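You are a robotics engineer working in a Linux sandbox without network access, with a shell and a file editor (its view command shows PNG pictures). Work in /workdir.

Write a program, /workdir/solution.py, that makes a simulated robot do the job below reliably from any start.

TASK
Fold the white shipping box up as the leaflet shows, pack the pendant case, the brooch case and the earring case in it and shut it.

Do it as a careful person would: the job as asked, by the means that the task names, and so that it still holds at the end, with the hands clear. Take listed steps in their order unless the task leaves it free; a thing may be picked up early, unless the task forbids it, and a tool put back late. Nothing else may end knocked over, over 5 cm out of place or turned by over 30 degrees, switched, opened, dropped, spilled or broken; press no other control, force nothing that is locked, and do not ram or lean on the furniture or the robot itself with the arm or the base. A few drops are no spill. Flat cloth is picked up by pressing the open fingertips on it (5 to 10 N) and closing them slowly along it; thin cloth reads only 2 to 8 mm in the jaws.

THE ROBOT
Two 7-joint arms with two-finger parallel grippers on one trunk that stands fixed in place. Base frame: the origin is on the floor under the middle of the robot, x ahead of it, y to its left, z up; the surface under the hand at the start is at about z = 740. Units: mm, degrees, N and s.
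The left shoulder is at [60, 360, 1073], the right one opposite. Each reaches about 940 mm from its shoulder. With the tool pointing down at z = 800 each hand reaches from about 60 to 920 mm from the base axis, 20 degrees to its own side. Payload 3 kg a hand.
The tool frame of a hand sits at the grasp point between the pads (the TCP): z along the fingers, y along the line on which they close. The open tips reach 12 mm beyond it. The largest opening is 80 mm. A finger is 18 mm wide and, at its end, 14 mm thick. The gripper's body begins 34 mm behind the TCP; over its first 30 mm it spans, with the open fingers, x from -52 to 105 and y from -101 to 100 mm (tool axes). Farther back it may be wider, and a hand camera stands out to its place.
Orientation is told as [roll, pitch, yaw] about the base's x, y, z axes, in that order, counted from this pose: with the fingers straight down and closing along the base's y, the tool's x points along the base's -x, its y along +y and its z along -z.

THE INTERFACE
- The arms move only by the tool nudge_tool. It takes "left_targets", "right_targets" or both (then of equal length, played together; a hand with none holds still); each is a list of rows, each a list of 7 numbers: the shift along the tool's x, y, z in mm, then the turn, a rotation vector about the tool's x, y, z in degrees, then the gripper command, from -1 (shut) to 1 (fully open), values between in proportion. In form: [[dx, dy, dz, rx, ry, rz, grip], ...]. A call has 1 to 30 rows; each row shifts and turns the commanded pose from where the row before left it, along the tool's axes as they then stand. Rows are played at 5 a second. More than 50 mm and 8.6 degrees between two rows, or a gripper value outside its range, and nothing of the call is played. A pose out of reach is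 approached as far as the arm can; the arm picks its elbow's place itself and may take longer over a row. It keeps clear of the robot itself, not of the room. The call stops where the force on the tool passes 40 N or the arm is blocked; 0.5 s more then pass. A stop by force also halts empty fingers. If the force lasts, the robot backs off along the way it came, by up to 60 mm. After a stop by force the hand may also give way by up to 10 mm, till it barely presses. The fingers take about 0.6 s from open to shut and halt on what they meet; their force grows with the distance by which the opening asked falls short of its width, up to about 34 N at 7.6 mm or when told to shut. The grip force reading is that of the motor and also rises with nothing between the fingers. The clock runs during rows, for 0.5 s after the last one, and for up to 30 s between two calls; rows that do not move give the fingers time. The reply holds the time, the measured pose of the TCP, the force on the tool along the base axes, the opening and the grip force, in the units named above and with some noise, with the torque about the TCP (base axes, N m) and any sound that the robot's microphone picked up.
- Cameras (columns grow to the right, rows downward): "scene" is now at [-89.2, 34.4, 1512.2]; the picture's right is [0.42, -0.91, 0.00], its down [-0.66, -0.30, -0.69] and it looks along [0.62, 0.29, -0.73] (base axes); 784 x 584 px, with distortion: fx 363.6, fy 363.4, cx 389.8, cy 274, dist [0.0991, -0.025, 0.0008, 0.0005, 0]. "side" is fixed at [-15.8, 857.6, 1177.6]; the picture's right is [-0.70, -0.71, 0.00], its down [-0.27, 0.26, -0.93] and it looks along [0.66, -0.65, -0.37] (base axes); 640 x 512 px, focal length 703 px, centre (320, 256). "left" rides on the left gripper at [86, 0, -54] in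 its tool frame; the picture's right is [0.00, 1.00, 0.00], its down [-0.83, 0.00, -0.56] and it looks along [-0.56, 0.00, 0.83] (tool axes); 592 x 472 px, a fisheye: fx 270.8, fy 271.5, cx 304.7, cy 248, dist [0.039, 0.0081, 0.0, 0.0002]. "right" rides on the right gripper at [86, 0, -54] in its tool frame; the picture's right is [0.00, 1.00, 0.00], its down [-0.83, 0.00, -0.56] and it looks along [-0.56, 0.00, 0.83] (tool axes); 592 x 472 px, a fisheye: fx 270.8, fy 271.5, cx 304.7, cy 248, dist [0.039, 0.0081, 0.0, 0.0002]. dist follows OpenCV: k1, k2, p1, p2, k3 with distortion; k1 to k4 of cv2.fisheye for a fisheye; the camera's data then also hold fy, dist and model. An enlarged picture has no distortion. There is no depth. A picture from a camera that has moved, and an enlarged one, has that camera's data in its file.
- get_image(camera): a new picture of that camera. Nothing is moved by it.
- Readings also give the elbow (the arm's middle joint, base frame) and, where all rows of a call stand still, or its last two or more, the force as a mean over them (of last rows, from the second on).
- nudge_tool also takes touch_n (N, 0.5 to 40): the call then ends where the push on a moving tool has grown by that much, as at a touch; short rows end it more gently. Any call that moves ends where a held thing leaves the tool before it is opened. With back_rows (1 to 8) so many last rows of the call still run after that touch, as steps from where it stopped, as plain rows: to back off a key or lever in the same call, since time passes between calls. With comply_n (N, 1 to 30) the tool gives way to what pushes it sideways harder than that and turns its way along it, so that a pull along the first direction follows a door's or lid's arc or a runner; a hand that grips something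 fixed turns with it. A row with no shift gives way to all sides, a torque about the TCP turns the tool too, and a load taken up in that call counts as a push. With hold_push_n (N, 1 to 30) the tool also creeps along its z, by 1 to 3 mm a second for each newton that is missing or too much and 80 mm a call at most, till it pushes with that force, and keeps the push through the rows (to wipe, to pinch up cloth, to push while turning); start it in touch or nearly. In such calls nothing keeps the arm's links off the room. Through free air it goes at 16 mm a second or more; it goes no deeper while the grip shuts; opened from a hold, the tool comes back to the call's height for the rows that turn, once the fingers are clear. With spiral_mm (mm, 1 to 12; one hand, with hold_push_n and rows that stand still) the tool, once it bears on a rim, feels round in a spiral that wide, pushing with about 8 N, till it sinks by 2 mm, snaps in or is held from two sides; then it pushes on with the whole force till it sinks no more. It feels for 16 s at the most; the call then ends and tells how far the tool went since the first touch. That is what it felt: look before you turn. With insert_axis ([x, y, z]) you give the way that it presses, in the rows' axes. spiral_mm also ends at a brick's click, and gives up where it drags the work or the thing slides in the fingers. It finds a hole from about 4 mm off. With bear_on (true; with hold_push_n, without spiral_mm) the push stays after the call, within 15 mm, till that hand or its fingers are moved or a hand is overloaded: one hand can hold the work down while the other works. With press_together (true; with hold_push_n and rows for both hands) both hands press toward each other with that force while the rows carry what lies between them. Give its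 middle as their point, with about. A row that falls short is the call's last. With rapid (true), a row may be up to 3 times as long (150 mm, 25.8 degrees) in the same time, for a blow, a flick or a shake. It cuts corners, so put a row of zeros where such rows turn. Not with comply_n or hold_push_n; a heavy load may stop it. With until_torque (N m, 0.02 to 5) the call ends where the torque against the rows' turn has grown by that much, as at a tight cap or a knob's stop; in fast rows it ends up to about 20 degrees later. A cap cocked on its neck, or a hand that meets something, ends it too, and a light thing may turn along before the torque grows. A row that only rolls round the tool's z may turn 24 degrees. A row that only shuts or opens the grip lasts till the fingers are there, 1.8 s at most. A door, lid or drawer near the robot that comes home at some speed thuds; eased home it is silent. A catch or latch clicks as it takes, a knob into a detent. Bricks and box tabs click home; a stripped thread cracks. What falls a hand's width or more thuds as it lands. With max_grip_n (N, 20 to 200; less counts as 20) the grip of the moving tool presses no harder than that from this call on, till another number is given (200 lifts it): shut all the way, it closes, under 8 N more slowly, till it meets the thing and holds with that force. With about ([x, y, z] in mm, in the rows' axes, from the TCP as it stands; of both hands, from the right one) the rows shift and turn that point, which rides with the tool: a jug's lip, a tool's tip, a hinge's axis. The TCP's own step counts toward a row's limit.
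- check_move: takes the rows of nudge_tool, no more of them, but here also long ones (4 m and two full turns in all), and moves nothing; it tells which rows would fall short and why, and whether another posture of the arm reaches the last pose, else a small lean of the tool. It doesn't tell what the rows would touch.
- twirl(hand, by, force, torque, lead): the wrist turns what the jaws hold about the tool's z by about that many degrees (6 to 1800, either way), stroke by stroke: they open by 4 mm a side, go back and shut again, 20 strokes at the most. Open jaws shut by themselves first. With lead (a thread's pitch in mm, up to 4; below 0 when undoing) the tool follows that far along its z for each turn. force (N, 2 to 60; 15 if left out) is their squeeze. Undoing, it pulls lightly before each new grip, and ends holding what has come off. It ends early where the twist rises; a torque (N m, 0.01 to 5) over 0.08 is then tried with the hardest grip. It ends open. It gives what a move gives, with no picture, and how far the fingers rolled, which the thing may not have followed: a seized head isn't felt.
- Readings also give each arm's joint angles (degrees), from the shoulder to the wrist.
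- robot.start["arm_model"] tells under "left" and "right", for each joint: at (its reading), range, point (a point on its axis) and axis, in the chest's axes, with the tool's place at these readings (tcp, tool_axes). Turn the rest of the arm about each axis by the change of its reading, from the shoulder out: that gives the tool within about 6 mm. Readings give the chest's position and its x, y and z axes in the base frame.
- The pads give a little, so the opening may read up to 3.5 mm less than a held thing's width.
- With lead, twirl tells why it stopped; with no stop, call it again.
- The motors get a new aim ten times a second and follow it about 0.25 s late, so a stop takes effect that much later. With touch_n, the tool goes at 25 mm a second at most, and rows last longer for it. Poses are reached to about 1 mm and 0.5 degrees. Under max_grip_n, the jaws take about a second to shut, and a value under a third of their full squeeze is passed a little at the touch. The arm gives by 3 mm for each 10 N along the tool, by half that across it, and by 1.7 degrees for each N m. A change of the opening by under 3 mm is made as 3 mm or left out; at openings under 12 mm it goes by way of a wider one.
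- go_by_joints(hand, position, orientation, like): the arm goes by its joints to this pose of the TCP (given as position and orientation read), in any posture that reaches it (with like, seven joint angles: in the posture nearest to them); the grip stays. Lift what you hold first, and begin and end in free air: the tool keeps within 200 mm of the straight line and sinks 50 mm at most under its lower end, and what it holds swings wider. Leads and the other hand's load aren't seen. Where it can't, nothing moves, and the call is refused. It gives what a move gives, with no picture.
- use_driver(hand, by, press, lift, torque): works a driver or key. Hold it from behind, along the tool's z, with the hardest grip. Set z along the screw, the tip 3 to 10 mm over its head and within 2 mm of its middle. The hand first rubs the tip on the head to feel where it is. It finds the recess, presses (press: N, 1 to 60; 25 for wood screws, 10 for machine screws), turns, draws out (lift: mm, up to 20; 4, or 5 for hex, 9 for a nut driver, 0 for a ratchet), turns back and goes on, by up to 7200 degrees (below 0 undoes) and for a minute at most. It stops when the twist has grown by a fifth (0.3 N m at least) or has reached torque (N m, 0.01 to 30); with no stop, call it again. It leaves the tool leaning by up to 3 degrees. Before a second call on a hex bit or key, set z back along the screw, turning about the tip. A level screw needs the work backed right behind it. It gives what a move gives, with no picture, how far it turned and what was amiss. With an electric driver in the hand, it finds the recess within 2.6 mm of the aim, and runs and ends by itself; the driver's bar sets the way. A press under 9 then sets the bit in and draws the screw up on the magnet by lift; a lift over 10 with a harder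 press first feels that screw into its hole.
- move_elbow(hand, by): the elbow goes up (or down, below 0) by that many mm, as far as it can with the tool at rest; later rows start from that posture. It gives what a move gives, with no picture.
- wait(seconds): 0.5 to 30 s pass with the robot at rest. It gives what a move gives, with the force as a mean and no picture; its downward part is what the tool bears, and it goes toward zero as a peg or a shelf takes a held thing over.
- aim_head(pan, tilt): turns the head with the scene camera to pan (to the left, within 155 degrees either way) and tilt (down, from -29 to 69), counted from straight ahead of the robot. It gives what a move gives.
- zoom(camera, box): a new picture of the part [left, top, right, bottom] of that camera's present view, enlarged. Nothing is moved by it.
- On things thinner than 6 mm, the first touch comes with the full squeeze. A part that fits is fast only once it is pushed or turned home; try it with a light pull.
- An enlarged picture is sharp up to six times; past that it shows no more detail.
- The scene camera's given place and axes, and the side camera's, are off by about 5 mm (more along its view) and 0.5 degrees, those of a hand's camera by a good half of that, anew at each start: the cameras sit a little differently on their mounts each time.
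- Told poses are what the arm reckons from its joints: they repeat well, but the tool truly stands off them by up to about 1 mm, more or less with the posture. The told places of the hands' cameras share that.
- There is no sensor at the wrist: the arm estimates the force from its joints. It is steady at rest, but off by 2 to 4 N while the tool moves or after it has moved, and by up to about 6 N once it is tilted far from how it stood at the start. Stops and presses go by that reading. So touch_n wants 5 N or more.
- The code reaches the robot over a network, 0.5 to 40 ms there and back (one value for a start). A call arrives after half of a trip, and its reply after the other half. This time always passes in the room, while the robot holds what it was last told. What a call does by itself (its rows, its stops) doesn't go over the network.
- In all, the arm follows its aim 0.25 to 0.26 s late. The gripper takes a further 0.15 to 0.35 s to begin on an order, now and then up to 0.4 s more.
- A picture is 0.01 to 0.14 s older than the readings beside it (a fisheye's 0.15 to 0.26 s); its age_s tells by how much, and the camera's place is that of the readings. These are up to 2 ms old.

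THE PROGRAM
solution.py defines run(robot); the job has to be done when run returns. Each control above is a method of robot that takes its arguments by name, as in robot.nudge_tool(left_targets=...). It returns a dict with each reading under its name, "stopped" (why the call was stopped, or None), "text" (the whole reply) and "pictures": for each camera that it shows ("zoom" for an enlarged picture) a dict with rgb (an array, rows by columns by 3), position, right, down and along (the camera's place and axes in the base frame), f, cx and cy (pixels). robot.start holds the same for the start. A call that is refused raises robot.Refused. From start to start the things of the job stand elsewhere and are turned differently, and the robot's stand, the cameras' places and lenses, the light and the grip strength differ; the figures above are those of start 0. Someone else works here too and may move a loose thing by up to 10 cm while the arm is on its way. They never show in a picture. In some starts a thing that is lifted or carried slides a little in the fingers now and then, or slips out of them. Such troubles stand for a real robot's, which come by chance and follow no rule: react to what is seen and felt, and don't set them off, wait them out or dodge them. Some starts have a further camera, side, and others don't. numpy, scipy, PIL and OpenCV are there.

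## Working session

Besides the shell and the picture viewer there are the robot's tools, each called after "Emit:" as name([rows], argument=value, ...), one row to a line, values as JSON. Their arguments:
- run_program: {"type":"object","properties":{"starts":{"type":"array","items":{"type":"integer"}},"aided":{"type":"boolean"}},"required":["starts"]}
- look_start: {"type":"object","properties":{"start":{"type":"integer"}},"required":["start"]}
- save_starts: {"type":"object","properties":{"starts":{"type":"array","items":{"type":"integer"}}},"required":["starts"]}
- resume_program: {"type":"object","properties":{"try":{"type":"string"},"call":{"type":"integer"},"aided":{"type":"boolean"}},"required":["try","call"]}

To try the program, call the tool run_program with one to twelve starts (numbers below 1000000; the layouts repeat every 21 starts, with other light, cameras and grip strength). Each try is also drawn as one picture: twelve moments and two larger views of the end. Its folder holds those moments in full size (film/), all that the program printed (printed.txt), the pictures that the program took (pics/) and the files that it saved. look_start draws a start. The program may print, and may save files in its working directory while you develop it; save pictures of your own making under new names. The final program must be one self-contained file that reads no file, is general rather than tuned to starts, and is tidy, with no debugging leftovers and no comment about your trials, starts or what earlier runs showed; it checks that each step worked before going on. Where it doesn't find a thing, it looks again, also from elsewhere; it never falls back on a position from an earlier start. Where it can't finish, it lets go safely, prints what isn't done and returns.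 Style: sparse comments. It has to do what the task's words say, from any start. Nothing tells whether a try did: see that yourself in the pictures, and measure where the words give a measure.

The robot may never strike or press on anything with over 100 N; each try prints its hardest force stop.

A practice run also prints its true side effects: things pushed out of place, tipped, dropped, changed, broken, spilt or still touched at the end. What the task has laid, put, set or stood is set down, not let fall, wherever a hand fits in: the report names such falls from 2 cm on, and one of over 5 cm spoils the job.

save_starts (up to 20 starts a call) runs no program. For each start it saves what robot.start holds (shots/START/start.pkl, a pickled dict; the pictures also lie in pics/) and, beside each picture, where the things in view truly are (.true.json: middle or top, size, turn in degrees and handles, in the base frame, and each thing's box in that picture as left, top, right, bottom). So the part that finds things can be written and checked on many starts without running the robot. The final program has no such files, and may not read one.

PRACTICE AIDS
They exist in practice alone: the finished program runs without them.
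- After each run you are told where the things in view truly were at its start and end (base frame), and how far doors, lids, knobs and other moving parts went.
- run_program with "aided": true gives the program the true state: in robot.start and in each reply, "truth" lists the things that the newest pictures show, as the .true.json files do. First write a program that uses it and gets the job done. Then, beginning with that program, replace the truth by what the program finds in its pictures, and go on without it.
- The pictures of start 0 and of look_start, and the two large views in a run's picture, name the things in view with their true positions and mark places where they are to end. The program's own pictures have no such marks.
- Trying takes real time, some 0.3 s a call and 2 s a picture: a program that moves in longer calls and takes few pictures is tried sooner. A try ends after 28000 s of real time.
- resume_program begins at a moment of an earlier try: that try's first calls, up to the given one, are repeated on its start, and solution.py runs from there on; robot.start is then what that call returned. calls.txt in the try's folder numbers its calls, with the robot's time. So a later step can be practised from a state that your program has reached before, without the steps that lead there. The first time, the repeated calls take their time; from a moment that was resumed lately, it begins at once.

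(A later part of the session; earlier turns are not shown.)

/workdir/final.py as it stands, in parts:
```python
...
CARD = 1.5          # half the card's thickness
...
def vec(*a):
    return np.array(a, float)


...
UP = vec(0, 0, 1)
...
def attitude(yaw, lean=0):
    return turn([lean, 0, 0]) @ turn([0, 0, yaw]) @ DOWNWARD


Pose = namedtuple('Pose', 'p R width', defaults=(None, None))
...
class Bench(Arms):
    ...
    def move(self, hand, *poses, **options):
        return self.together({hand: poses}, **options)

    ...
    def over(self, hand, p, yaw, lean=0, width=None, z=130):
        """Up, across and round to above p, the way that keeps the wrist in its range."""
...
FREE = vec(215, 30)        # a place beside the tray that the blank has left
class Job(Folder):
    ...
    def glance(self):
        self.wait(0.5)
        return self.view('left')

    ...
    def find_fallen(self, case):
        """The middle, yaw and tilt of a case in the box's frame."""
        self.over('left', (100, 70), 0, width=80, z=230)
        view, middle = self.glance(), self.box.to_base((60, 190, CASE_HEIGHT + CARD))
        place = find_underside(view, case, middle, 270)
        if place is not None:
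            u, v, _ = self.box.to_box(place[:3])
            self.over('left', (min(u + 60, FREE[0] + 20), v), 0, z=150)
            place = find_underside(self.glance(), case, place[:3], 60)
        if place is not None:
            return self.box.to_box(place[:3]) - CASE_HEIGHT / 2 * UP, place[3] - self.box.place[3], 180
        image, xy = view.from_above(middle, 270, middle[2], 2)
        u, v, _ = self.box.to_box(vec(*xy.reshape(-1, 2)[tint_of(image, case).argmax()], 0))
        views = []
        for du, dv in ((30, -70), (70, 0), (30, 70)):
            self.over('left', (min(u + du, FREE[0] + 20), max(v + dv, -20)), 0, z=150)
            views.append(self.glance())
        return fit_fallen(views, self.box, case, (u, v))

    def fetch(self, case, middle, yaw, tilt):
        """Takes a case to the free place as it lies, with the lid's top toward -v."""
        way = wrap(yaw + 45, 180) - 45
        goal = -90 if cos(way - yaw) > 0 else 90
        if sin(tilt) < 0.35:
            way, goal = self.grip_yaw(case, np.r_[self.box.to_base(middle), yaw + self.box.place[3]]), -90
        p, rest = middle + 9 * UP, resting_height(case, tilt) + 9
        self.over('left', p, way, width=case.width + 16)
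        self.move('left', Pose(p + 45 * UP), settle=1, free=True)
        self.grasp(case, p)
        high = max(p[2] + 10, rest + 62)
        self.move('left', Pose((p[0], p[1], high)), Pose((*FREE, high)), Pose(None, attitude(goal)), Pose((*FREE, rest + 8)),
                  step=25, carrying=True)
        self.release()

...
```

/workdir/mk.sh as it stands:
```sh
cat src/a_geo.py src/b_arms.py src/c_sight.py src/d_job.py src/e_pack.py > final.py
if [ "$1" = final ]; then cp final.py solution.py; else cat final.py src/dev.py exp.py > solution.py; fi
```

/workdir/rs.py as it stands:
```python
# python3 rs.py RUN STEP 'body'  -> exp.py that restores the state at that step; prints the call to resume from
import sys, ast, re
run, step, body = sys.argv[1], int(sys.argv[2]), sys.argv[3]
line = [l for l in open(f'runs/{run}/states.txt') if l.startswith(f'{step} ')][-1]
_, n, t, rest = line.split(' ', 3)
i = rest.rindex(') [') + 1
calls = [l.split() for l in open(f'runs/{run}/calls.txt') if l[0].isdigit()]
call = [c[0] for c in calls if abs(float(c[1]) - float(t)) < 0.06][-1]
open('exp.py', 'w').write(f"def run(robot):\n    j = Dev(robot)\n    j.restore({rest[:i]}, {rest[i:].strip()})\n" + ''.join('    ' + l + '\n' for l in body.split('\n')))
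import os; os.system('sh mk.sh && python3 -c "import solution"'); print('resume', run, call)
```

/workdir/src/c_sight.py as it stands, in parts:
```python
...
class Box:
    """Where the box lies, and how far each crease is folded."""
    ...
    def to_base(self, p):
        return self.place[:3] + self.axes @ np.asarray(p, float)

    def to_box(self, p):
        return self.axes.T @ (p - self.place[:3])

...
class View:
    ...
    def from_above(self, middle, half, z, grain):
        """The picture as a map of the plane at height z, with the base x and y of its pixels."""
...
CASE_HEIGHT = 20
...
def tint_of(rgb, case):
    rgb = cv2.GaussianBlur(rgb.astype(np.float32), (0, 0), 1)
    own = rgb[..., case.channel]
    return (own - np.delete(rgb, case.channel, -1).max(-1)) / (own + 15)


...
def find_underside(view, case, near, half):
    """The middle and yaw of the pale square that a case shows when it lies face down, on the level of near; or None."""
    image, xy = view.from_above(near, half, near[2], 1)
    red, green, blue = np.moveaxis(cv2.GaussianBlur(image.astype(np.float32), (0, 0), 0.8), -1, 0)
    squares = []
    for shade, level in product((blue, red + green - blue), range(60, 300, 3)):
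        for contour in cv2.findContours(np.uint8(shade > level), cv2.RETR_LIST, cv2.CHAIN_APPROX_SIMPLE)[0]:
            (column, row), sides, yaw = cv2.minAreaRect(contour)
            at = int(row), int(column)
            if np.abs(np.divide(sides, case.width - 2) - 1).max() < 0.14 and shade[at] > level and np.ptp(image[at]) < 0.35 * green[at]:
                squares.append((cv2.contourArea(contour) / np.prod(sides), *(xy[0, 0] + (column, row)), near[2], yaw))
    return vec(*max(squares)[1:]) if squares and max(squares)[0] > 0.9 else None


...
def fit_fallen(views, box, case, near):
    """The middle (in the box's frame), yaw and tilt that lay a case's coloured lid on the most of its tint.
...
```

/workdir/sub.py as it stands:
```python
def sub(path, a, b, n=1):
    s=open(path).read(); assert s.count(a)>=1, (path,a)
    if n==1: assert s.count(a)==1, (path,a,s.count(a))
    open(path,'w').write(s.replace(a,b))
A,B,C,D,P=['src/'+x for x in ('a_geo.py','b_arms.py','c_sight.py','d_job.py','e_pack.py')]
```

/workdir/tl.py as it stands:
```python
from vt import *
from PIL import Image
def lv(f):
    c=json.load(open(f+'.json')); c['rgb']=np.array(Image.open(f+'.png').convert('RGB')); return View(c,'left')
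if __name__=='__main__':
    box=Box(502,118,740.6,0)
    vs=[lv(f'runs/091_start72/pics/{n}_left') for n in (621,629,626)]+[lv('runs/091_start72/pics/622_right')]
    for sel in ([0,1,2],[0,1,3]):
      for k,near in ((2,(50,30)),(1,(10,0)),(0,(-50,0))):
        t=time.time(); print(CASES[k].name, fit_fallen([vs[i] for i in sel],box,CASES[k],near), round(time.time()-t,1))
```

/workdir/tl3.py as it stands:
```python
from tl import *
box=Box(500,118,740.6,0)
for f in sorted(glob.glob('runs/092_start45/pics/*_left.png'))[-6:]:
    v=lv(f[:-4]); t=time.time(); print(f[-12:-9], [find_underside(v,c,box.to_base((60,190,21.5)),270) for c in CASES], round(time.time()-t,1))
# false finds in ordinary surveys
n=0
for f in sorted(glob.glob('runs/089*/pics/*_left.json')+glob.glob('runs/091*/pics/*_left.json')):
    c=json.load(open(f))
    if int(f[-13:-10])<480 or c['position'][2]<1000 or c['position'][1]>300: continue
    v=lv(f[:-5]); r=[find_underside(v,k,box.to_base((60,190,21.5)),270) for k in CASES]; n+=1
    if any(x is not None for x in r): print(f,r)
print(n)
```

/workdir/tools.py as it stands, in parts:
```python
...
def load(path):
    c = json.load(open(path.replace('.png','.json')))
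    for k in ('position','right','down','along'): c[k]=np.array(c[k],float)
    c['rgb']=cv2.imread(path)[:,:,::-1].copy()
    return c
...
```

View /workdir/v/a.png

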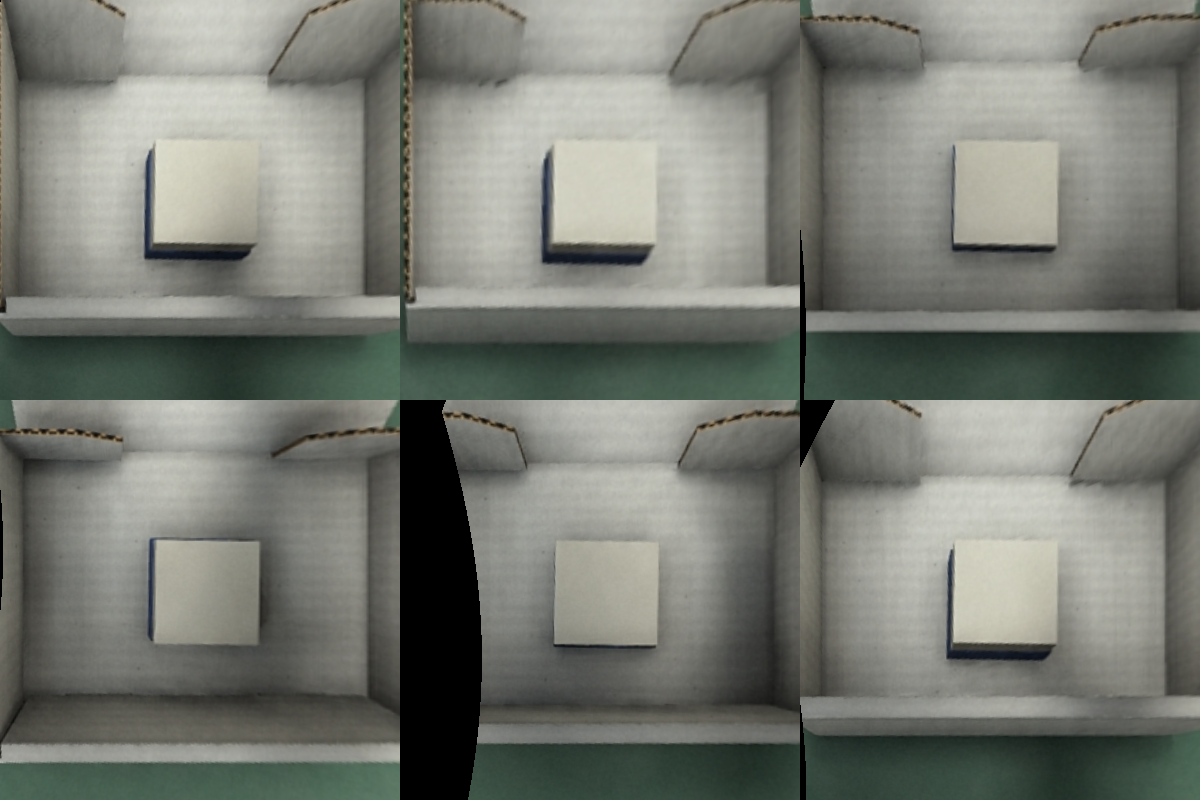

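```bash
cd /workdir; cat > tl5.py <<'E'
from tl import *
box=Box(500,118,740.6,0)
def st(f,p):
    v=lv(f); im,xy=v.from_above(vec(*p),18,762,1); c=np.median(im.reshape(-1,3),0)
    im,xy=v.from_above(box.to_base((0,0,3)),60,743,1); a=im.reshape(-1,3).astype(float); a=a[a.sum(1)>0]; 
    if not len(a): print(f,c); return
    w=np.median(a[np.ptp(a,axis=1)<0.25*a[:,1]],0)
    print(f[5:],c,w, round((min(c[:2])-c[2])/c[1],3), round((min(w[:2])-w[2])/w[1],3))
for n in (607,612,617,621,624,627): st(f'runs/092_start45/pics/{n}_left',(503,118))
for f,p in (('089_start58/pics/607',(504,117)),('089_start60/pics/512',(631,399)),('091_start68/pics/634',(503,116)),('091_start73/pics/654',(450,118)),('091_start73/pics/692',(454,119)),('091_start74/pics/520',(617,385))): st(f'runs/{f}_left',p)
for s in range(55,75):
    fs=[f for f in sorted(glob.glob(f'runs/0[89][19]_start{s}/pics/*_left.json')) if int(f[-13:-10])>440 and json.load(open(f))['position'][1]<300]
    st(fs[1][:-5],(500,100))
E
python3 tl5.py
```

```text
092_start45/pics/607_left [200. 198. 181.] [183. 182. 171.] 0.086 0.06
092_start45/pics/612_left [208. 207. 192.] [188. 189. 179.] 0.072 0.048
092_start45/pics/617_left [185. 184. 168.] [154. 155. 148.] 0.087 0.039
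092_start45/pics/621_left [155. 154. 142.] [128. 129. 121.] 0.078 0.054
092_start45/pics/624_left [168. 167. 153.] [146. 147. 140.] 0.084 0.041
092_start45/pics/627_left [204. 203. 186.] [174. 174. 165.] 0.084 0.052
089_start58/pics/607_left [ 90. 140.  88.] [224. 203. 186.] 0.014 0.084
089_start60/pics/512_left [ 62.  89. 145.] [242.5 233.  219. ] -0.933 0.06
091_start68/pics/634_left [ 70. 119.  80.] [176. 172. 167.] -0.084 0.029
091_start73/pics/654_left [ 97. 130. 186.] [234. 221. 197.] -0.685 0.109
091_start73/pics/692_left [ 93. 125. 179.] [225. 212. 188.] -0.688 0.113
091_start74/pics/520_left [ 69. 100. 167.] [255. 255. 254.] -0.98 0.004
089_start55/pics/461_left [204. 189. 174.] [192. 178. 163.] 0.079 0.084
089_start56/pics/447_left [0. 0. 0.] [127. 121. 113.] nan 0.066
runs/089_start57/pics/473_left [0. 0. 0.]
runs/089_start58/pics/464_left [0. 0. 0.]
runs/089_start59/pics/469_left [0. 0. 0.]
runs/089_start60/pics/468_left [0. 0. 0.]
089_start61/pics/450_left [208. 204. 198.] [198. 194. 188.] 0.029 0.031
runs/089_start62/pics/466_left [0. 0. 0.]
runs/089_start63/pics/474_left [0. 0. 0.]
runs/089_start64/pics/474_left [0. 0. 0.]
091_start65/pics/458_left [251. 249. 231.] [244. 241. 221.] 0.072 0.083
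runs/091_start66/pics/475_left [0. 0. 0.]
runs/091_start67/pics/474_left [0. 0. 0.]
091_start68/pics/464_left [236. 229. 223.] [222. 215. 209.] 0.026 0.028
runs/091_start69/pics/475_left [0. 0. 0.]
runs/091_start70/pics/459_left [0. 0. 0.]
runs/091_start71/pics/461_left [0. 0. 0.]
runs/091_start72/pics/466_left [0. 0. 0.]
091_start73/pics/459_left [255. 243. 216.] [249. 234. 207.] 0.111 0.115
runs/091_start74/pics/476_left [0. 0. 0.]/workdir/tl5.py:8: RuntimeWarning: invalid value encountered in scalar divide
  print(f[5:],c,w, round((min(c[:2])-c[2])/c[1],3), round((min(w[:2])-w[2])/w[1],3))
```

```bash
cd /workdir; python3 - <<'E'
from sub import *
sub(C, """    for shade, level in product((blue, red + green - blue), range(60, 300, 3)):
        for contour in cv2.findContours(np.uint8(shade > level), cv2.RETR_LIST, cv2.CHAIN_APPROX_SIMPLE)[0]:
            (column, row), sides, yaw = cv2.minAreaRect(contour)
            at = int(row), int(column)
            if np.abs(np.divide(sides, case.width - 2) - 1).max() < 0.14 and shade[at] > level and np.ptp(image[at]) < 0.35 * green[at]:
                squares.append((cv2.contourArea(contour) / np.prod(sides), *(xy[0, 0] + (column, row)), near[2], yaw))
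""", """    cream = cv2.GaussianBlur(1000 * (np.minimum(red, green) - blue) / (green + 15), (0, 0), 1.2) + 100
    for shade, level in product((blue, red + green - blue, cream), range(60, 300, 3)):
        for contour in cv2.findContours(np.uint8(shade > level), cv2.RETR_LIST, cv2.CHAIN_APPROX_SIMPLE)[0]:
            (column, row), sides, yaw = cv2.minAreaRect(contour)
            if np.abs(np.divide(sides, case.width - 2) - 1).max() < 0.14:
                inner = cv2.fillPoly(np.zeros(shade.shape, np.uint8), [contour], 1) > 0
                r, g, b = np.median(image[inner], 0)
                if np.median(shade[inner]) > level and 0.85 * g < r < 1.25 * g and 0.7 * g < b < 1.1 * g:
                    squares.append((cv2.contourArea(contour) / np.prod(sides), *(xy[0, 0] + (column, row)), near[2], yaw))
""")
sub(P, """        view, middle = self.glance(), self.box.to_base((60, 190, CASE_HEIGHT + CARD))
        place = find_underside(view, case, middle, 270)
        if place is not None:
            u, v, _ = self.box.to_box(place[:3])
            self.over('left', (min(u + 60, FREE[0] + 20), v), 0, z=150)
            place = find_underside(self.glance(), case, place[:3], 60)
        if place is not None:
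            return self.box.to_box(place[:3]) - CASE_HEIGHT / 2 * UP, place[3] - self.box.place[3], 180
        image, xy = view.from_above(middle, 270, middle[2], 2)
        u, v, _ = self.box.to_box(vec(*xy.reshape(-1, 2)[tint_of(image, case).argmax()], 0))
        views = []
        for du, dv in ((30, -70), (70, 0), (30, 70)):
            self.over('left', (min(u + du, FREE[0] + 20), max(v + dv, -20)), 0, z=150)
            views.append(self.glance())
        return fit_fallen(views, self.box, case, (u, v))
""", """        views, middle = [self.glance()], self.box.to_base((60, 190, CASE_HEIGHT + CARD))
        near = find_underside(views[0], case, middle, 270)
        if near is None:
            image, xy = views[0].from_above(middle, 270, middle[2], 2)
            near = vec(*xy.reshape(-1, 2)[tint_of(image, case).argmax()], middle[2])
        u, v, _ = self.box.to_box(near[:3])
        for du, dv in ((30, -70), (30, 70), (70, 0)):
            self.over('left', (min(u + du, FREE[0] + 20), max(v + dv, -20)), 0, z=150)
            views.append(self.glance())
        for view in reversed(views):
            place = find_underside(view, case, near[:3], 80)
            if place is not None:
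                return self.box.to_box(place[:3]) - CASE_HEIGHT / 2 * UP, place[3] - self.box.place[3], 180
        return fit_fallen(views[1:], self.box, case, (u, v))
""")
E
sh mk.sh; python3 tl3.py; python3 rs.py 080_start45 10 "$(sed 's/DROPS/(56, 84, 60)/' drop2.txt)"
```

```text
607 [array([503.5, 119.5, 762.1,  90. ]), array([503.5, 119.5, 762.1,  90. ]), None] 0.5
612 [array([503. , 117.5, 762.1,  90. ]), array([503. , 117.5, 762.1,  90. ]), None] 0.6
617 [array([504. , 119. , 762.1,  90. ]), array([504. , 119. , 762.1,  90. ]), None] 0.5
621 [array([502.99, 118.88, 762.1 ,   1.22]), array([502.99, 118.88, 762.1 ,   1.22]), None] 0.5
624 [array([504.5, 119.5, 762.1,  90. ]), array([504.5, 119.5, 762.1,  90. ]), None] 0.5
627 [array([503. , 120. , 762.1,  90. ]), array([503. , 120. , 762.1,  90. ]), None] 0.5
40
resume 080_start45 454
```

Emit:
resume_program(try="080_start45", call=454, aided=true)

```text
start 45: the program ran to its end; ended at 1081 s after 245 calls; force stops 0; side effects: none; picture: runs/093_start45/film.png
truly, at the start (base frame, mm): white shipping box middle [670.0, 120.0, 741.0], turned -180.0 degrees; pendant case middle [506.0, 445.0, 756.0], turned -104.0 degrees; white shipping box inside top [670.0, 118.0, 743.0], turned -180.0 degrees; brooch case middle [590.0, 432.0, 756.0], turned -99.0 degrees; earring case middle [672.0, 420.0, 756.0], turned -94.0 degrees; white shipping box right back ear middle [550.0, 24.0, 741.0], turned to 0.0 degrees (shut 90.0, open 0.0); white shipping box right lid wing middle [560.0, -70.0, 741.0], turned to 0.0 degrees (shut 90.0, open 0.0); white shipping box back wall middle [670.0, 24.0, 741.0], turned to -0.0 degrees (shut 90.0, open 0.0); white shipping box lid middle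 [670.0, -67.0, 741.0], turned to 0.0 degrees (shut 90.0, open 0.0); white shipping box right side middle [549.0, 120.0, 741.0], turned to 0.0 degrees (shut 90.0, open 0.0); white shipping box lid flap middle [670.0, -153.0, 741.0], turned to 0.0 degrees (shut 90.0, open 0.0); white shipping box right front ear middle [549.0, 217.0, 741.0], turned to -0.0 degrees (shut 90.0, open 0.0); white shipping box left lid wing middle [780.0, -70.0, 741.0], turned to 0.0 degrees (shut 90.0, open 0.0); order board middle [590.0, 432.0, 743.0], turned -99.0 degrees; white shipping box left back ear middle [790.0, 24.0, 741.0], turned to 0.0 degrees (shut 90.0, open 0.0); white shipping box front wall middle [670.0, 215.0, 741.0], turned to -0.0 degrees (shut 90.0, open 0.0)
truly, at the end (base frame, mm): white shipping box middle [500.0, 120.0, 741.0], turned -180.0 degrees; pendant case middle [446.0, 117.0, 753.0], turned -1.0 degrees; white shipping box inside top [500.0, 118.0, 743.0], turned -180.0 degrees; brooch case middle [715.0, 148.0, 765.0], turned 99.0 degrees; earring case middle [672.0, 420.0, 756.0], turned -94.0 degrees; white shipping box lid flap middle [501.0, -80.0, 883.0], turned to 62.7 degrees (shut 90.0, open 0.0); white shipping box lid middle [501.0, -36.0, 819.0], turned to 0.2 degrees (shut 90.0, open 0.0); white shipping box right lid wing middle [410.0, -26.0, 835.0], turned to 93.1 degrees (shut 90.0, open 0.0); white shipping box left lid wing middle [592.0, -26.0, 835.0], turned to 93.5 degrees (shut 90.0, open 0.0); white shipping box left side middle [597.0, 120.0, 766.0], turned to 89.0 degrees (shut 90.0, open 0.0); white shipping box back wall middle [501.0, 30.0, 758.0], turned to 42.6 degrees (shut 90.0, open 0.0); box leaflet middle [930.0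, 60.0, 873.0], turned -90.0 degrees; white shipping box right back ear middle [431.0, 52.0, 766.0], turned to 91.3 degrees (shut 90.0, open 0.0); white shipping box left back ear middle [570.0, 52.0, 766.0], turned to 90.6 degrees (shut 90.0, open 0.0); white shipping box wall top middle [500.0, 188.0, 790.0], turned to 79.9 degrees (shut 90.0, open 0.0); white shipping box inner wall middle [500.0, 184.0, 767.0], turned to 99.1 degrees (shut 90.0, open 0.0)
truly, parts that move: white shipping box right back ear turns from 90 (shut) to 0 (open) degrees: 0 at the start, 0 to 91.3 on the way, 91.3 at the end; white shipping box right lid wing turns from 90 (shut) to 0 (open) degrees: 0 at the start, 0 to 93.1 on the way, 93.1 at the end; white shipping box back wall turns from 90 (shut) to 0 (open) degrees: -0 at the start, -0 to 44.1 on the way, 42.6 at the end; white shipping box lid turns from 90 (shut) to 0 (open) degrees: 0 at the start, 0 to 0.4 on the way, 0.2 at the end; white shipping box right side turns from 90 (shut) to 0 (open) degrees: 0 at the start, 0 to 88.8 on the way, 88.8 at the end; white shipping box lid flap turns from 90 (shut) to 0 (open) degrees: 0 at the start, 0 to 62.7 on the way, 62.7 at the end; white shipping box right front ear turns from 90 (shut) to 0 (open) degrees: -0 at the start, -0 to 89.6 on the way, 89.6 at the end; white shipping box left lid wing turns from 90 (shut) to 0 (open) degrees: 0 at the start, 0 to 93.5 on the way, 93.5 at the end
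packing the pendant case: injected
  truly [ 0.9  7.4 12.3] 91.0 180
  833 fallen pe [ 3.6  7.  11.5] 90 180
  truly [215.9  32.5   9.3] 0.0 180
  868 fallen pe [214.6  32.6  11.5] 0 180
  truly [214.9  66.5   9.3] 0.0 0
  902 fallen pe [214.   66.2  12.4] 270 5
packing the pendant case: the pendant case is not where it was
  truly [157.8 -10.2   9.3] 0.0 0
  929 fallen pe [157.3 -10.9  13.5] 179 8
packing the brooch case: injected
  truly [ 4.  99.3 24.3] -99.0 90
  1006 fallen br [ 5.  99.4 25.7] 81 88
packing the brooch case: a pose is out of reach
packing the brooch case: a pose is out of reach
packing the brooch case: a pose is out of reach
packing the brooch case: a pose is out of reach
packing the brooch case: a pose is out of reach
TROUBLE 1079.3 gave up
getting clear: a pose is out of reach
```

```bash
cd /workdir/runs/093_start45; awk '$2>830 && $2<925' log.txt | cut -c1-110; echo; awk '$2>1000 && $2<1045' log.txt | cut -c1-260; awk '$2>1000 && $2<1045' joints.txt | cut -c1-100
```

```text
36 830.1 over:3 L[31.7 77 150.2]F[-1 -2 -2]w79.5g0 r[-50.8 -316.7 240.1]F[-0 -1 1]w79.8g0 
37 831.1 wait:wait l[31.8 76.7 150.2]F[-0 -1 -3]w79.5g0 r[-50.8 -316.6 240.1]F[-1 -2 0]w79.8g0 
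39 832.0 over:2 L[71.5 6.6 149.8]F[-2 -0 -1]w79.5g0 r[-50.9 -316.5 240.2]F[0 -1 0]w79.8g0 
40 833.0 wait:wait l[72 6.5 149.6]F[0 0 -2]w79.5g0 r[-50.9 -316.4 240.2]F[0 -2 1]w79.8g0 
42 834.0 over:2 L[3.3 6.4 129.5]F[-1 -1 -2]w69.4g0 r[-50.8 -316.5 240.1]F[0 -2 0]w79.8g0 
43 835.3 fetch:4 L[3.6 7 65.4]F[-1 -0 -2]w69.4g0 r[-50.9 -316.4 240.2]F[0 -0 0]w79.8g0 
44 837.8 grasp:10 L[3.6 6.7 20.5]F[1 -1 -1]w69.4g0 r[-50.9 -316.5 240.2]F[0 -0 0]w79.8g0 
45 840.1 grasp:7 L[3.6 6.8 20.5]F[1 -1 -1]w52.1g20 r[-50.9 -316.5 240.2]F[0 -0 0]w79.8g0 
46 846.7 fetch:30 L[214.9 29.8 45.1]F[-2 1 -1]w52.1g20 r[-51 -316.6 240.2]F[0 -1 0]w79.8g0 
47 847.4 fetch:1 L[215.6 29.6 27.7]F[-2 -0 -3]w52.1g20 r[-51 -316.6 240.1]F[1 -1 1]w79.8g0 
48 848.3 release:2 L[215.3 30.2 25.5]F[-1 -1 -2]w52.1g20 r[-50.9 -316.6 240.1]F[1 -1 1]w79.8g0 
49 849.2 release:2 L[215 30 23.2]F[-2 -0 -2]w52.1g20 r[-50.9 -316.7 240.1]F[0 -1 1]w79.8g0 
50 850.1 release:2 L[215 30 21.1]F[-2 0 -2]w52.1g20 r[-50.9 -316.7 240.1]F[1 -1 1]w79.8g0 
51 851.0 release:2 L[215.3 30 18.7]F[-2 -2 -4]w52.1g19 r[-50.9 -316.6 240.1]F[1 -1 1]w79.8g0 
52 851.9 release:2 L[215.2 30 17.3]F[-2 -1 -3]w52.1g20 r[-50.9 -316.6 240.1]F[1 -1 1]w79.8g0 
53 852.8 release:2 L[215.5 29.9 17.3]F[-2 -0 -0]w52.1g20 r[-51 -316.7 240.2]F[0 -1 1]w79.8g0 
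54 854.3 grip:4 L[215.2 29.8 15.4]F[-2 -0 -2]w66.1g0 r[-50.9 -316.6 240.1]F[1 -1 1]w79.8g0 
55 855.4 rise:3 L[214.6 30.7 100.1]F[-1 1 -4]w66.1g0 r[-50.8 -316.6 240.1]F[1 -0 1]w79.8g0 
56 856.3 rise:1 L[215.1 30.3 130.3]F[-1 0 -2]w66.1g0 r[-51 -316.7 240.1]F[-0 -1 1]w79.8g0 
57 859.7 over:12 L[100.5 69.6 229.9]F[-2 -1 -2]w80.1g0 r[-50.9 -316.7 240.1]F[-0 -1 1]w79.8g0 
58 860.7 wait:wait l[100.5 69.6 229.9]F[-2 -1 -2]w80.1g0 r[-50.9 -316.7 240.1]F[-0 -1 1]w79.8g0 
60 863.0 over:5 L[234.3 -19.9 150.3]F[-1 -2 -1]w80.1g0 r[-51.2 -316.6 240.3]F[0 -1 0]w79.8g0 
61 864.0 wait:wait l[235 -20.1 149.5]F[-0 -1 -2]w80.1g0 r[-50.9 -316.5 240.1]F[-0 -2 0]w79.8g0 
63 865.1 over:3 L[234.7 102.2 149.7]F[-1 -1 -2]w80.1g0 r[-50.8 -316.8 240.1]F[-1 -2 0]w79.8g0 
64 866.1 wait:wait l[235 103 149.4]F[-1 0 -4]w80.1g0 r[-50.8 -316.9 240 ]F[-1 -2 1]w79.8g0 
66 867.1 over:2 L[235.1 33.6 149.6]F[-1 0 -0]w80.1g0 r[-50.9 -316.7 240.1]F[0 -0 0]w79.8g0 
67 868.1 wait:wait l[235.2 32.4 150.6]F[0 -1 -1]w80.1g0 r[-50.9 -316.5 240.1]F[0 -1 1]w79.8g0 
69 871.2 over:12 L[214.6 26.3 129.8]F[0 1 -1]w77.0g0 r[-50.9 -316.6 240.1]F[1 -2 1]w79.8g0 
70 873.5 tip_over:9 L[214.2 -5.9 49.8]F[-2 0 -0]w77.0g0 r[-51 -316.6 240.2]F[0 -2 0]w79.8g0 
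71 876.2 grasp:11 L[214.3 26.2 18.2]F[-2 -1 -1]w77.0g0 r[-50.9 -316.6 240.1]F[0 -2 0]w79.8g0 
72 878.7 grasp:7 L[214.3 26 18.4]F[-2 -1 -1]w52.4g20 r[-50.9 -316.6 240.1]F[0 -2 0]w79.8g0 
73 882.8 tip_over:17 L[215.1 29.9 43.6]F[-1 -0 -2]w52.4g20 r[-50.9 -316.5 240.1]F[-0 -1 1]w79.8g0 
74 883.7 release:2 L[215.2 30.1 41.6]F[-1 -2 -2]w52.4g20 r[-50.9 -316.6 240.1]F[-0 -1 1]w79.8g0 
75 884.6 release:2 L[215.4 30.1 39.6]F[-1 -2 -2]w52.4g20 r[-50.9 -316.6 240.1]F[-1 -1 1]w79.8g0 
76 885.5 release:2 L[215.4 30 37.5]F[-1 -0 -3]w52.4g20 r[-50.9 -316.6 240.1]F[-0 -1 1]w79.8g0 
77 886.4 release:2 L[215.3 30.2 36.4]F[-1 -0 1]w52.4g20 r[-51 -316.6 240.1]F[-1 -1 1]w79.8g0 
78 888.1 grip:4 L[215.5 30.2 35.6]F[-1 0 -1]w66.4g0 r[-50.9 -316.6 240.1]F[-1 -1 1]w79.8g0 
79 889.4 rise:3 L[215 29.5 100.5]F[-1 -1 -2]w66.4g0 r[-51 -316.6 240.1]F[-0 -1 1]w79.8g0 
80 890.1 rise:1 L[214.7 29.9 129 ]F[-1 -1 -3]w66.4g0 r[-50.7 -316.6 240.1]F[-0 -1 0]w79.8g0 
81 893.0 over:12 L[100.4 70.3 230.2]F[-0 -1 -3]w79.2g0 r[-50.9 -316.5 240.1]F[0 0 0]w79.8g0 
82 894.0 wait:wait l[100.6 70.5 230.3]F[-1 -1 -2]w79.2g0 r[-50.9 -316.6 240.1]F[0 0 0]w79.8g0 
84 896.3 over:4 L[225.9 -1.9 150.1]F[-2 0 -2]w79.2g0 r[-50.7 -316.9 240 ]F[-0 -1 0]w79.8g0 
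85 897.3 wait:wait l[225.8 -1.8 150.1]F[-1 0 -2]w79.2g0 r[-50.9 -316.5 240.1]F[-0 -1 0]w79.8g0 
87 898.6 over:4 L[226.1 137.5 150.6]F[-2 -0 -2]w79.2g0 r[-51.1 -317.3 239.9]F[0 -2 0]w79.8g0 
88 899.7 wait:wait l[226.7 138.4 150.5]F[-2 -0 -3]w79.2g0 r[-51.1 -316.9 240.1]F[0 -2 0]w79.8g0 
90 900.7 over:2 L[235.1 67.8 150.4]F[-2 -0 -1]w79.2g0 r[-51.2 -317.3 240 ]F[1 -2 0]w79.8g0 
91 901.8 wait:wait l[235.4 68.2 150 ]F[-2 1 -1]w79.2g0 r[-51.1 -316.7 240 ]F[1 -2 0]w79.8g0 
93 905.4 over:1 L[214.4 66.3 152.5]F[-1 0 -2]w68.3g0 r[-51.2 -316.7 240 ]F[1 -1 0]w79.8g0 
94 906.4 wait:wait l[214.4 66.3 152.4]F[-1 0 -2]w68.3g0 r[-51.2 -316.7 240.1]F[1 -1 0]w79.8g0 
96 907.7 over:2 L[217.2 66.3 67.7]F[-0 -1 -1]w68.3g0 r[-51 -316.9 240 ]F[0 0 0]w79.8g0 
97 908.7 wait:wait l[217.2 66.6 67.5]F[-1 0 -1]w68.3g0 r[-51.1 -316.8 240 ]F[0 0 0]w79.8g0 
99 910.9 back_off:8 L[216.6 66.9 107.5]F[-1 1 -2]w68.3g0 r[-51.1 -316.7 240 ]F[0 0 0]w79.8g0 
100 911.7 rise:1 L[216.1 66.3 130 ]F[-1 -1 -2]w68.3g0 r[-51.2 -316.8 240.1]F[0 -1 0]w79.8g0 
101 912.8 over:3 l[216.2 66.4 129.9]F[-1 -1 -2]w68.3g0 R[-10 -230 240.1]F[-0 -3 1]w79.8g0 
102 915.5 over:7 L[-9.5 169.1 239.8]F[-2 -1 -2]w68.3g0 r[-10.1 -230.4 240.2]F[-0 -1 -0]w79.8g0 
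103 916.5 wait:wait l[-9.4 169.1 239.8]F[-2 -1 -2]w68.3g0 r[-10.1 -230.4 240.2]F[-0 -2 -0]w79.8g0 
106 918.5 over:3 l[-10.2 167.1 239.9]F[-2 -1 0]w68.3g0 R[-50.1 -317.8 240 ]F[0 -1 0]w79.8g0 
107 920.5 over:4 L[99.9 71.5 229.6]F[-1 -1 -2]w80.1g0 r[-49.7 -317.9 239.9]F[0 -1 0]w79.8g0 
108 921.6 wait:wait l[99.8 71.4 229.7]F[-1 -1 -2]w80.1g0 r[-49.7 -317.9 239.9]F[0 -1 0]w79.8g0 
110 923.7 over:4 L[176 -20.2 150 ]F[-1 1 -3]w80.1g0 r[-49.9 -318 240 ]F[1 -1 0]w79.8g0 
111 924.7 wait:wait l[175.8 -19.5 149.9]F[-1 0 -2]w80.1g0 r[-49.7 -317.9 239.9]F[0 -1 0]w79.8g0 

178 1000.3 over:3 L[50.6 34 150.1]F[-1 -0 -2]w79.5g0 r[-51 -318.7 239.7]F[1 -1 0]w79.8g0 
179 1001.3 wait:wait l[50.7 34 150.2]F[-1 -0 -2]w79.5g0 r[-51 -318.7 239.6]F[1 -1 0]w79.8g0 
181 1002.6 over:4 L[50.5 173.8 149.3]F[-1 -0 -3]w79.5g0 r[-50.9 -318.8 239.6]F[0 -1 0]w79.8g0 
182 1003.6 wait:wait l[50.5 174 149.4]F[-1 -0 -3]w79.5g0 r[-51 -318.8 239.6]F[0 -2 0]w79.8g0 
184 1004.5 over:2 L[90.3 103.2 149.7]F[-1 -1 -4]w79.5g0 r[-51.2 -318.7 239.7]F[-1 -2 0]w79.8g0 
185 1005.5 wait:wait l[89.9 104.2 149.8]F[-1 0 -3]w79.5g0 r[-51 -318.8 239.6]F[-0 -2 -0]w79.8g0 
187 1012.0 over:13 L[4.8 99.6 129.7]F[-2 1 -0]w65.5g0 r[-51 -318.7 239.6]F[1 -2 -0]w79.8g0 
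188 1013.1 fetch:3 L[4.7 99.3 80.2]F[-2 1 -2]w65.5g0 r[-50.9 -318.8 239.7]F[-0 -1 -1]w79.8g0 
189 1015.8 grasp:11 L[5.6 99.2 34 ]F[-2 0 -2]w65.5g0 r[-51 -318.8 239.6]F[-0 -1 -1]w79.8g0 
190 1018.1 grasp:7 L[5.4 99.3 34.5]F[-2 -1 -2]w49.0g20 r[-51 -318.7 239.6]F[-0 -1 -0]w79.8g0 
191 1024.6 fetch:30 L[215.2 30 96.2]F[-0 0 -2]w49.0g20 r[-51 -318.7 239.6]F[0 -1 0]w79.8g0 
192 1027.4 fetch:14 L[215.2 30.4 96 ]F[-1 0 -2]w49.0g20 r[-51 -318.7 239.6]F[-0 -1 1]w79.8g0 left hand out of reach, approached as far as the arm can: row 11 (row 11: joint 7 at its end (1 is at the shoulder); short by 0.0 mm and 6.0 degrees)
193 1028.3 release:2 L[215.5 30.9 94.3]F[0 1 -1]w49.0g20 r[-51 -318.7 239.7]F[-0 -1 1]w79.8g0 
194 1029.2 release:2 L[215.4 30.8 92 ]F[-1 0 -2]w49.0g20 r[-51 -318.7 239.6]F[-0 -1 1]w79.8g0 
195 1030.1 release:2 L[215.5 30.6 90.1]F[-1 -0 -2]w49.0g20 r[-51 -318.7 239.6]F[-0 -1 0]w79.8g0 
196 1031.0 release:2 L[215.7 30.7 88.5]F[-0 -1 -2]w49.0g20 r[-51 -318.7 239.6]F[-0 -1 0]w79.8g0 
197 1032.0 release:2 L[215.4 30.7 86.2]F[0 -1 -2]w49.0g20 r[-51 -318.7 239.6]F[-1 -1 0]w79.8g0 
198 1032.9 release:2 L[215.7 30.8 84.3]F[-0 -1 -1]w49.0g20 r[-51 -318.7 239.6]F[-0 -1 0]w79.8g0 
199 1033.8 release:2 L[215.6 30.8 82.2]F[-0 0 -2]w49.0g20 r[-51 -318.7 239.6]F[-0 -1 0]w79.8g0 
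200 1034.7 release:2 L[215.7 30.7 80.5]F[-0 1 -2]w49.0g20 r[-51 -318.7 239.6]F[-0 -1 0]w79.8g0 
201 1035.6 release:2 L[215.7 30.9 78.4]F[-1 1 -2]w49.0g20 r[-51 -318.7 239.6]F[-1 -2 0]w79.8g0 
202 1036.5 release:2 L[215.5 30.8 76.2]F[-1 1 -3]w49.0g20 r[-51 -318.7 239.6]F[-0 -2 0]w79.8g0 
203 1037.4 release:2 L[215.5 30.7 74.5]F[-2 1 -2]w49.0g20 r[-51 -318.7 239.6]F[-1 -2 0]w79.8g0 
204 1038.3 release:2 L[215.6 30.8 72.1]F[-3 1 -3]w49.0g20 r[-51 -318.7 239.6]F[-0 -2 0]w79.8g0 
205 1039.2 release:2 L[215.7 30.8 70.1]F[-2 0 -3]w49.0g20 r[-51 -318.7 239.6]F[-0 -2 0]w79.8g0 
206 1040.1 release:2 L[215.6 31 68 ]F[-3 0 -2]w49.0g20 r[-51 -318.7 239.6]F[-0 -2 0]w79.8g0 
207 1041.0 release:2 L[215.6 30.9 66.3]F[-2 -0 -2]w49.0g20 r[-51 -318.7 239.6]F[-1 -2 0]w79.8g0 
208 1042.0 release:2 L[215.7 30.8 64.2]F[-1 0 -2]w49.0g21 r[-51 -318.7 239.6]F[-0 -2 0]w79.8g0 
209 1042.9 release:2 L[215.5 30.8 62.3]F[-0 0 -1]w49.0g20 r[-51 -318.7 239.6]F[-0 -2 0]w79.8g0 
210 1043.8 release:2 L[215.7 30.7 60.2]F[-1 -0 -2]w49.0g20 r[-51 -318.7 239.6]F[-0 -2 0]w79.8g0 
211 1044.7 release:2 L[215.2 30.7 57.8]F[-1 -1 -2]w49.0g20 r[-51 -318.7 239.6]F[-1 -2 0]w79.8g0 
178 1000.3 [4.0, 14.3, 18.6, 130.7, -8.1, 35.9, 28.6] [210.9, 323.0, 1360.0] [-16.9, -18.2, 39.8, 14
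179 1001.3 [4.0, 14.2, 18.6, 130.7, -8.1, 35.9, 28.6] [210.9, 323.0, 1360.0] [-16.9, -18.2, 39.8, 14
181 1002.6 [-6.3, 8.8, 13.8, 138.4, -3.9, 32.9, 10.4] [189.0, 354.0, 1372.8] [-16.9, -18.2, 39.7, 14
182 1003.6 [-6.2, 8.8, 13.7, 138.3, -4.2, 33.0, 10.7] [189.0, 354.0, 1372.8] [-16.9, -18.2, 39.7, 14
184 1004.5 [-3.2, 16.5, 17.7, 127.1, -8.2, 37.7, 20.3] [226.1, 344.0, 1354.0] [-16.9, -18.2, 39.8, 1
185 1005.5 [-3.4, 16.4, 17.7, 127.4, -8.0, 37.4, 20.0] [226.1, 344.8, 1354.0] [-16.9, -18.2, 39.7, 1
187 1012.0 [-16.1, 9.0, 32.4, 143.9, -10.0, 28.6, -74.1] [186.0, 350.0, 1374.1] [-16.9, -18.2, 39.7,
188 1013.1 [-12.1, 17.6, 26.6, 142.7, -20.3, 22.7, -66.6] [230.1, 358.9, 1351.9] [-16.9, -18.2, 39.7
189 1015.8 [-6.7, 25.3, 19.6, 140.4, -28.0, 17.5, -60.9] [267.0, 356.9, 1326.0] [-16.8, -18.2, 39.7,
190 1018.1 [-6.8, 25.2, 19.7, 140.4, -27.9, 17.7, -60.9] [267.0, 356.9, 1326.0] [-16.8, -18.2, 39.7,
191 1024.6 [-16.0, 51.2, 41.6, 91.4, -40.0, 53.2, -165.4] [349.0, 385.8, 1223.0] [-16.8, -18.2, 39.7
192 1027.4 [-34.8, 87.2, 83.9, 87.8, -86.8, 84.1, -208.6] [366.0, 473.0, 1079.9] [-16.8, -18.2, 39.7
193 1028.3 [-34.8, 87.2, 83.7, 87.7, -86.8, 83.9, -208.7] [366.3, 473.0, 1079.1] [-16.8, -18.2, 39.7
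194 1029.2 [-34.7, 87.3, 83.5, 87.7, -86.9, 83.7, -208.7] [366.3, 473.0, 1079.1] [-16.8, -18.2, 39.7
195 1030.1 [-34.7, 87.4, 83.3, 87.7, -87.0, 83.5, -208.7] [367.0, 473.0, 1078.0] [-16.8, -18.2, 39.7
196 1031.0 [-34.7, 87.5, 83.2, 87.7, -87.0, 83.4, -208.7] [367.0, 473.0, 1077.0] [-16.8, -18.2, 39.7
197 1032.0 [-34.7, 87.5, 83.0, 87.6, -87.1, 83.2, -208.7] [367.0, 472.1, 1076.0] [-16.8, -18.2, 39.7
198 1032.9 [-34.6, 87.6, 82.8, 87.6, -87.2, 83.0, -208.7] [367.0, 472.1, 1076.0] [-16.8, -18.2, 39.7
199 1033.8 [-34.6, 87.7, 82.6, 87.5, -87.3, 82.8, -208.7] [366.9, 471.8, 1074.8] [-16.8, -18.2, 39.7
200 1034.7 [-34.6, 87.8, 82.5, 87.5, -87.3, 82.7, -208.7] [367.0, 472.0, 1074.1] [-16.8, -18.2, 39.7
201 1035.6 [-34.7, 88.9, 83.2, 87.5, -88.5, 83.4, -208.7] [366.9, 472.1, 1069.0] [-16.8, -18.2, 39.7
202 1036.5 [-34.6, 89.0, 83.0, 87.4, -88.5, 83.2, -208.7] [366.9, 472.1, 1069.0] [-16.8, -18.2, 39.7
203 1037.4 [-34.6, 89.1, 82.9, 87.4, -88.6, 83.0, -208.7] [367.0, 472.1, 1068.0] [-16.8, -18.2, 39.7
204 1038.3 [-34.5, 89.2, 82.7, 87.3, -88.7, 82.8, -208.7] [367.0, 472.1, 1067.0] [-16.8, -18.2, 39.7
205 1039.2 [-34.5, 89.3, 82.5, 87.2, -88.8, 82.7, -208.7] [366.9, 472.0, 1066.0] [-16.8, -18.2, 39.7
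206 1040.1 [-34.5, 89.3, 82.3, 87.2, -88.8, 82.5, -208.8] [366.9, 470.9, 1066.0] [-16.8, -18.2, 39.7
207 1041.0 [-34.4, 89.4, 82.2, 87.1, -88.9, 82.3, -208.8] [367.1, 471.0, 1065.1] [-16.8, -18.2, 39.7
208 1042.0 [-34.4, 89.5, 82.0, 87.1, -88.9, 82.2, -208.8] [366.9, 471.0, 1064.0] [-16.8, -18.2, 39.7
209 1042.9 [-34.3, 89.6, 81.8, 87.0, -89.0, 82.0, -208.8] [367.0, 471.0, 1062.9] [-16.8, -18.2, 39.7
210 1043.8 [-34.3, 89.7, 81.6, 86.9, -89.1, 81.8, -208.8] [367.0, 471.0, 1062.9] [-16.8, -18.2, 39.7
211 1044.7 [-34.3, 89.8, 81.4, 87.0, -89.2, 81.6, -208.7] [366.9, 471.0, 1062.2] [-16.8, -18.2, 39.7
```

View /workdir/runs/093_start45/film.png

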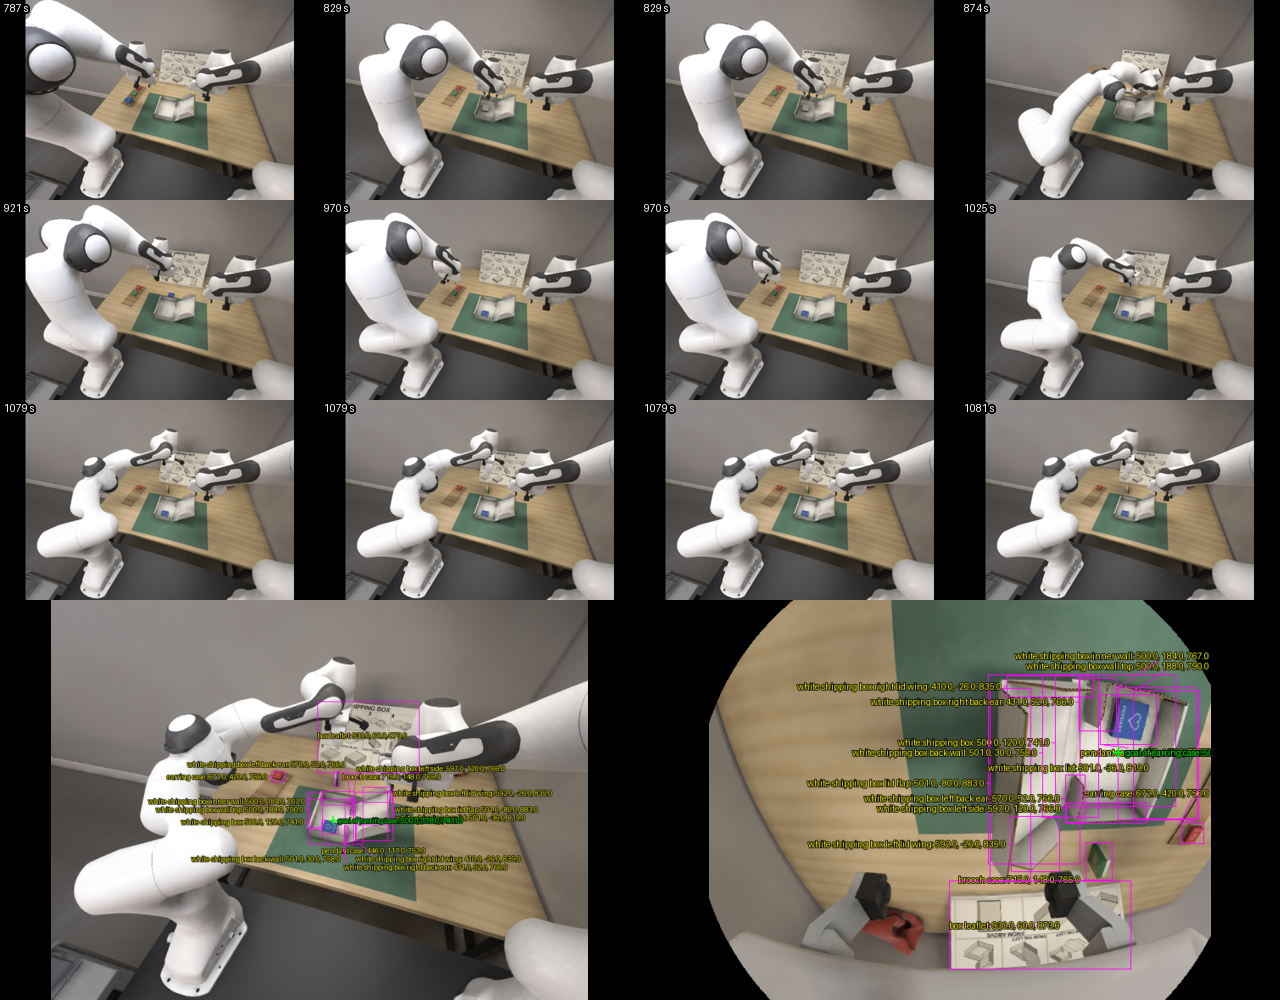

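```bash
cd /workdir; python3 - <<'E'
from sub import *
sub(P, """        self.move('left', Pose((p[0], p[1], high)), Pose((*FREE, high)), Pose(None, attitude(goal)), Pose((*FREE, rest + 8)),
                  step=25, carrying=True)
""", """        self.move('left', Pose((p[0], p[1], high)), Pose((*FREE, high)), *[Pose(None, attitude(a)) for a in ((way + goal) / 2, goal)],
                  Pose((*FREE, rest + 8)), step=25, carrying=True)
""")
E
python3 rs.py 080_start45 10 "$(sed 's/DROPS/(66, 84, 60)/' drop2.txt)"
```

```text
resume 080_start45 454
```

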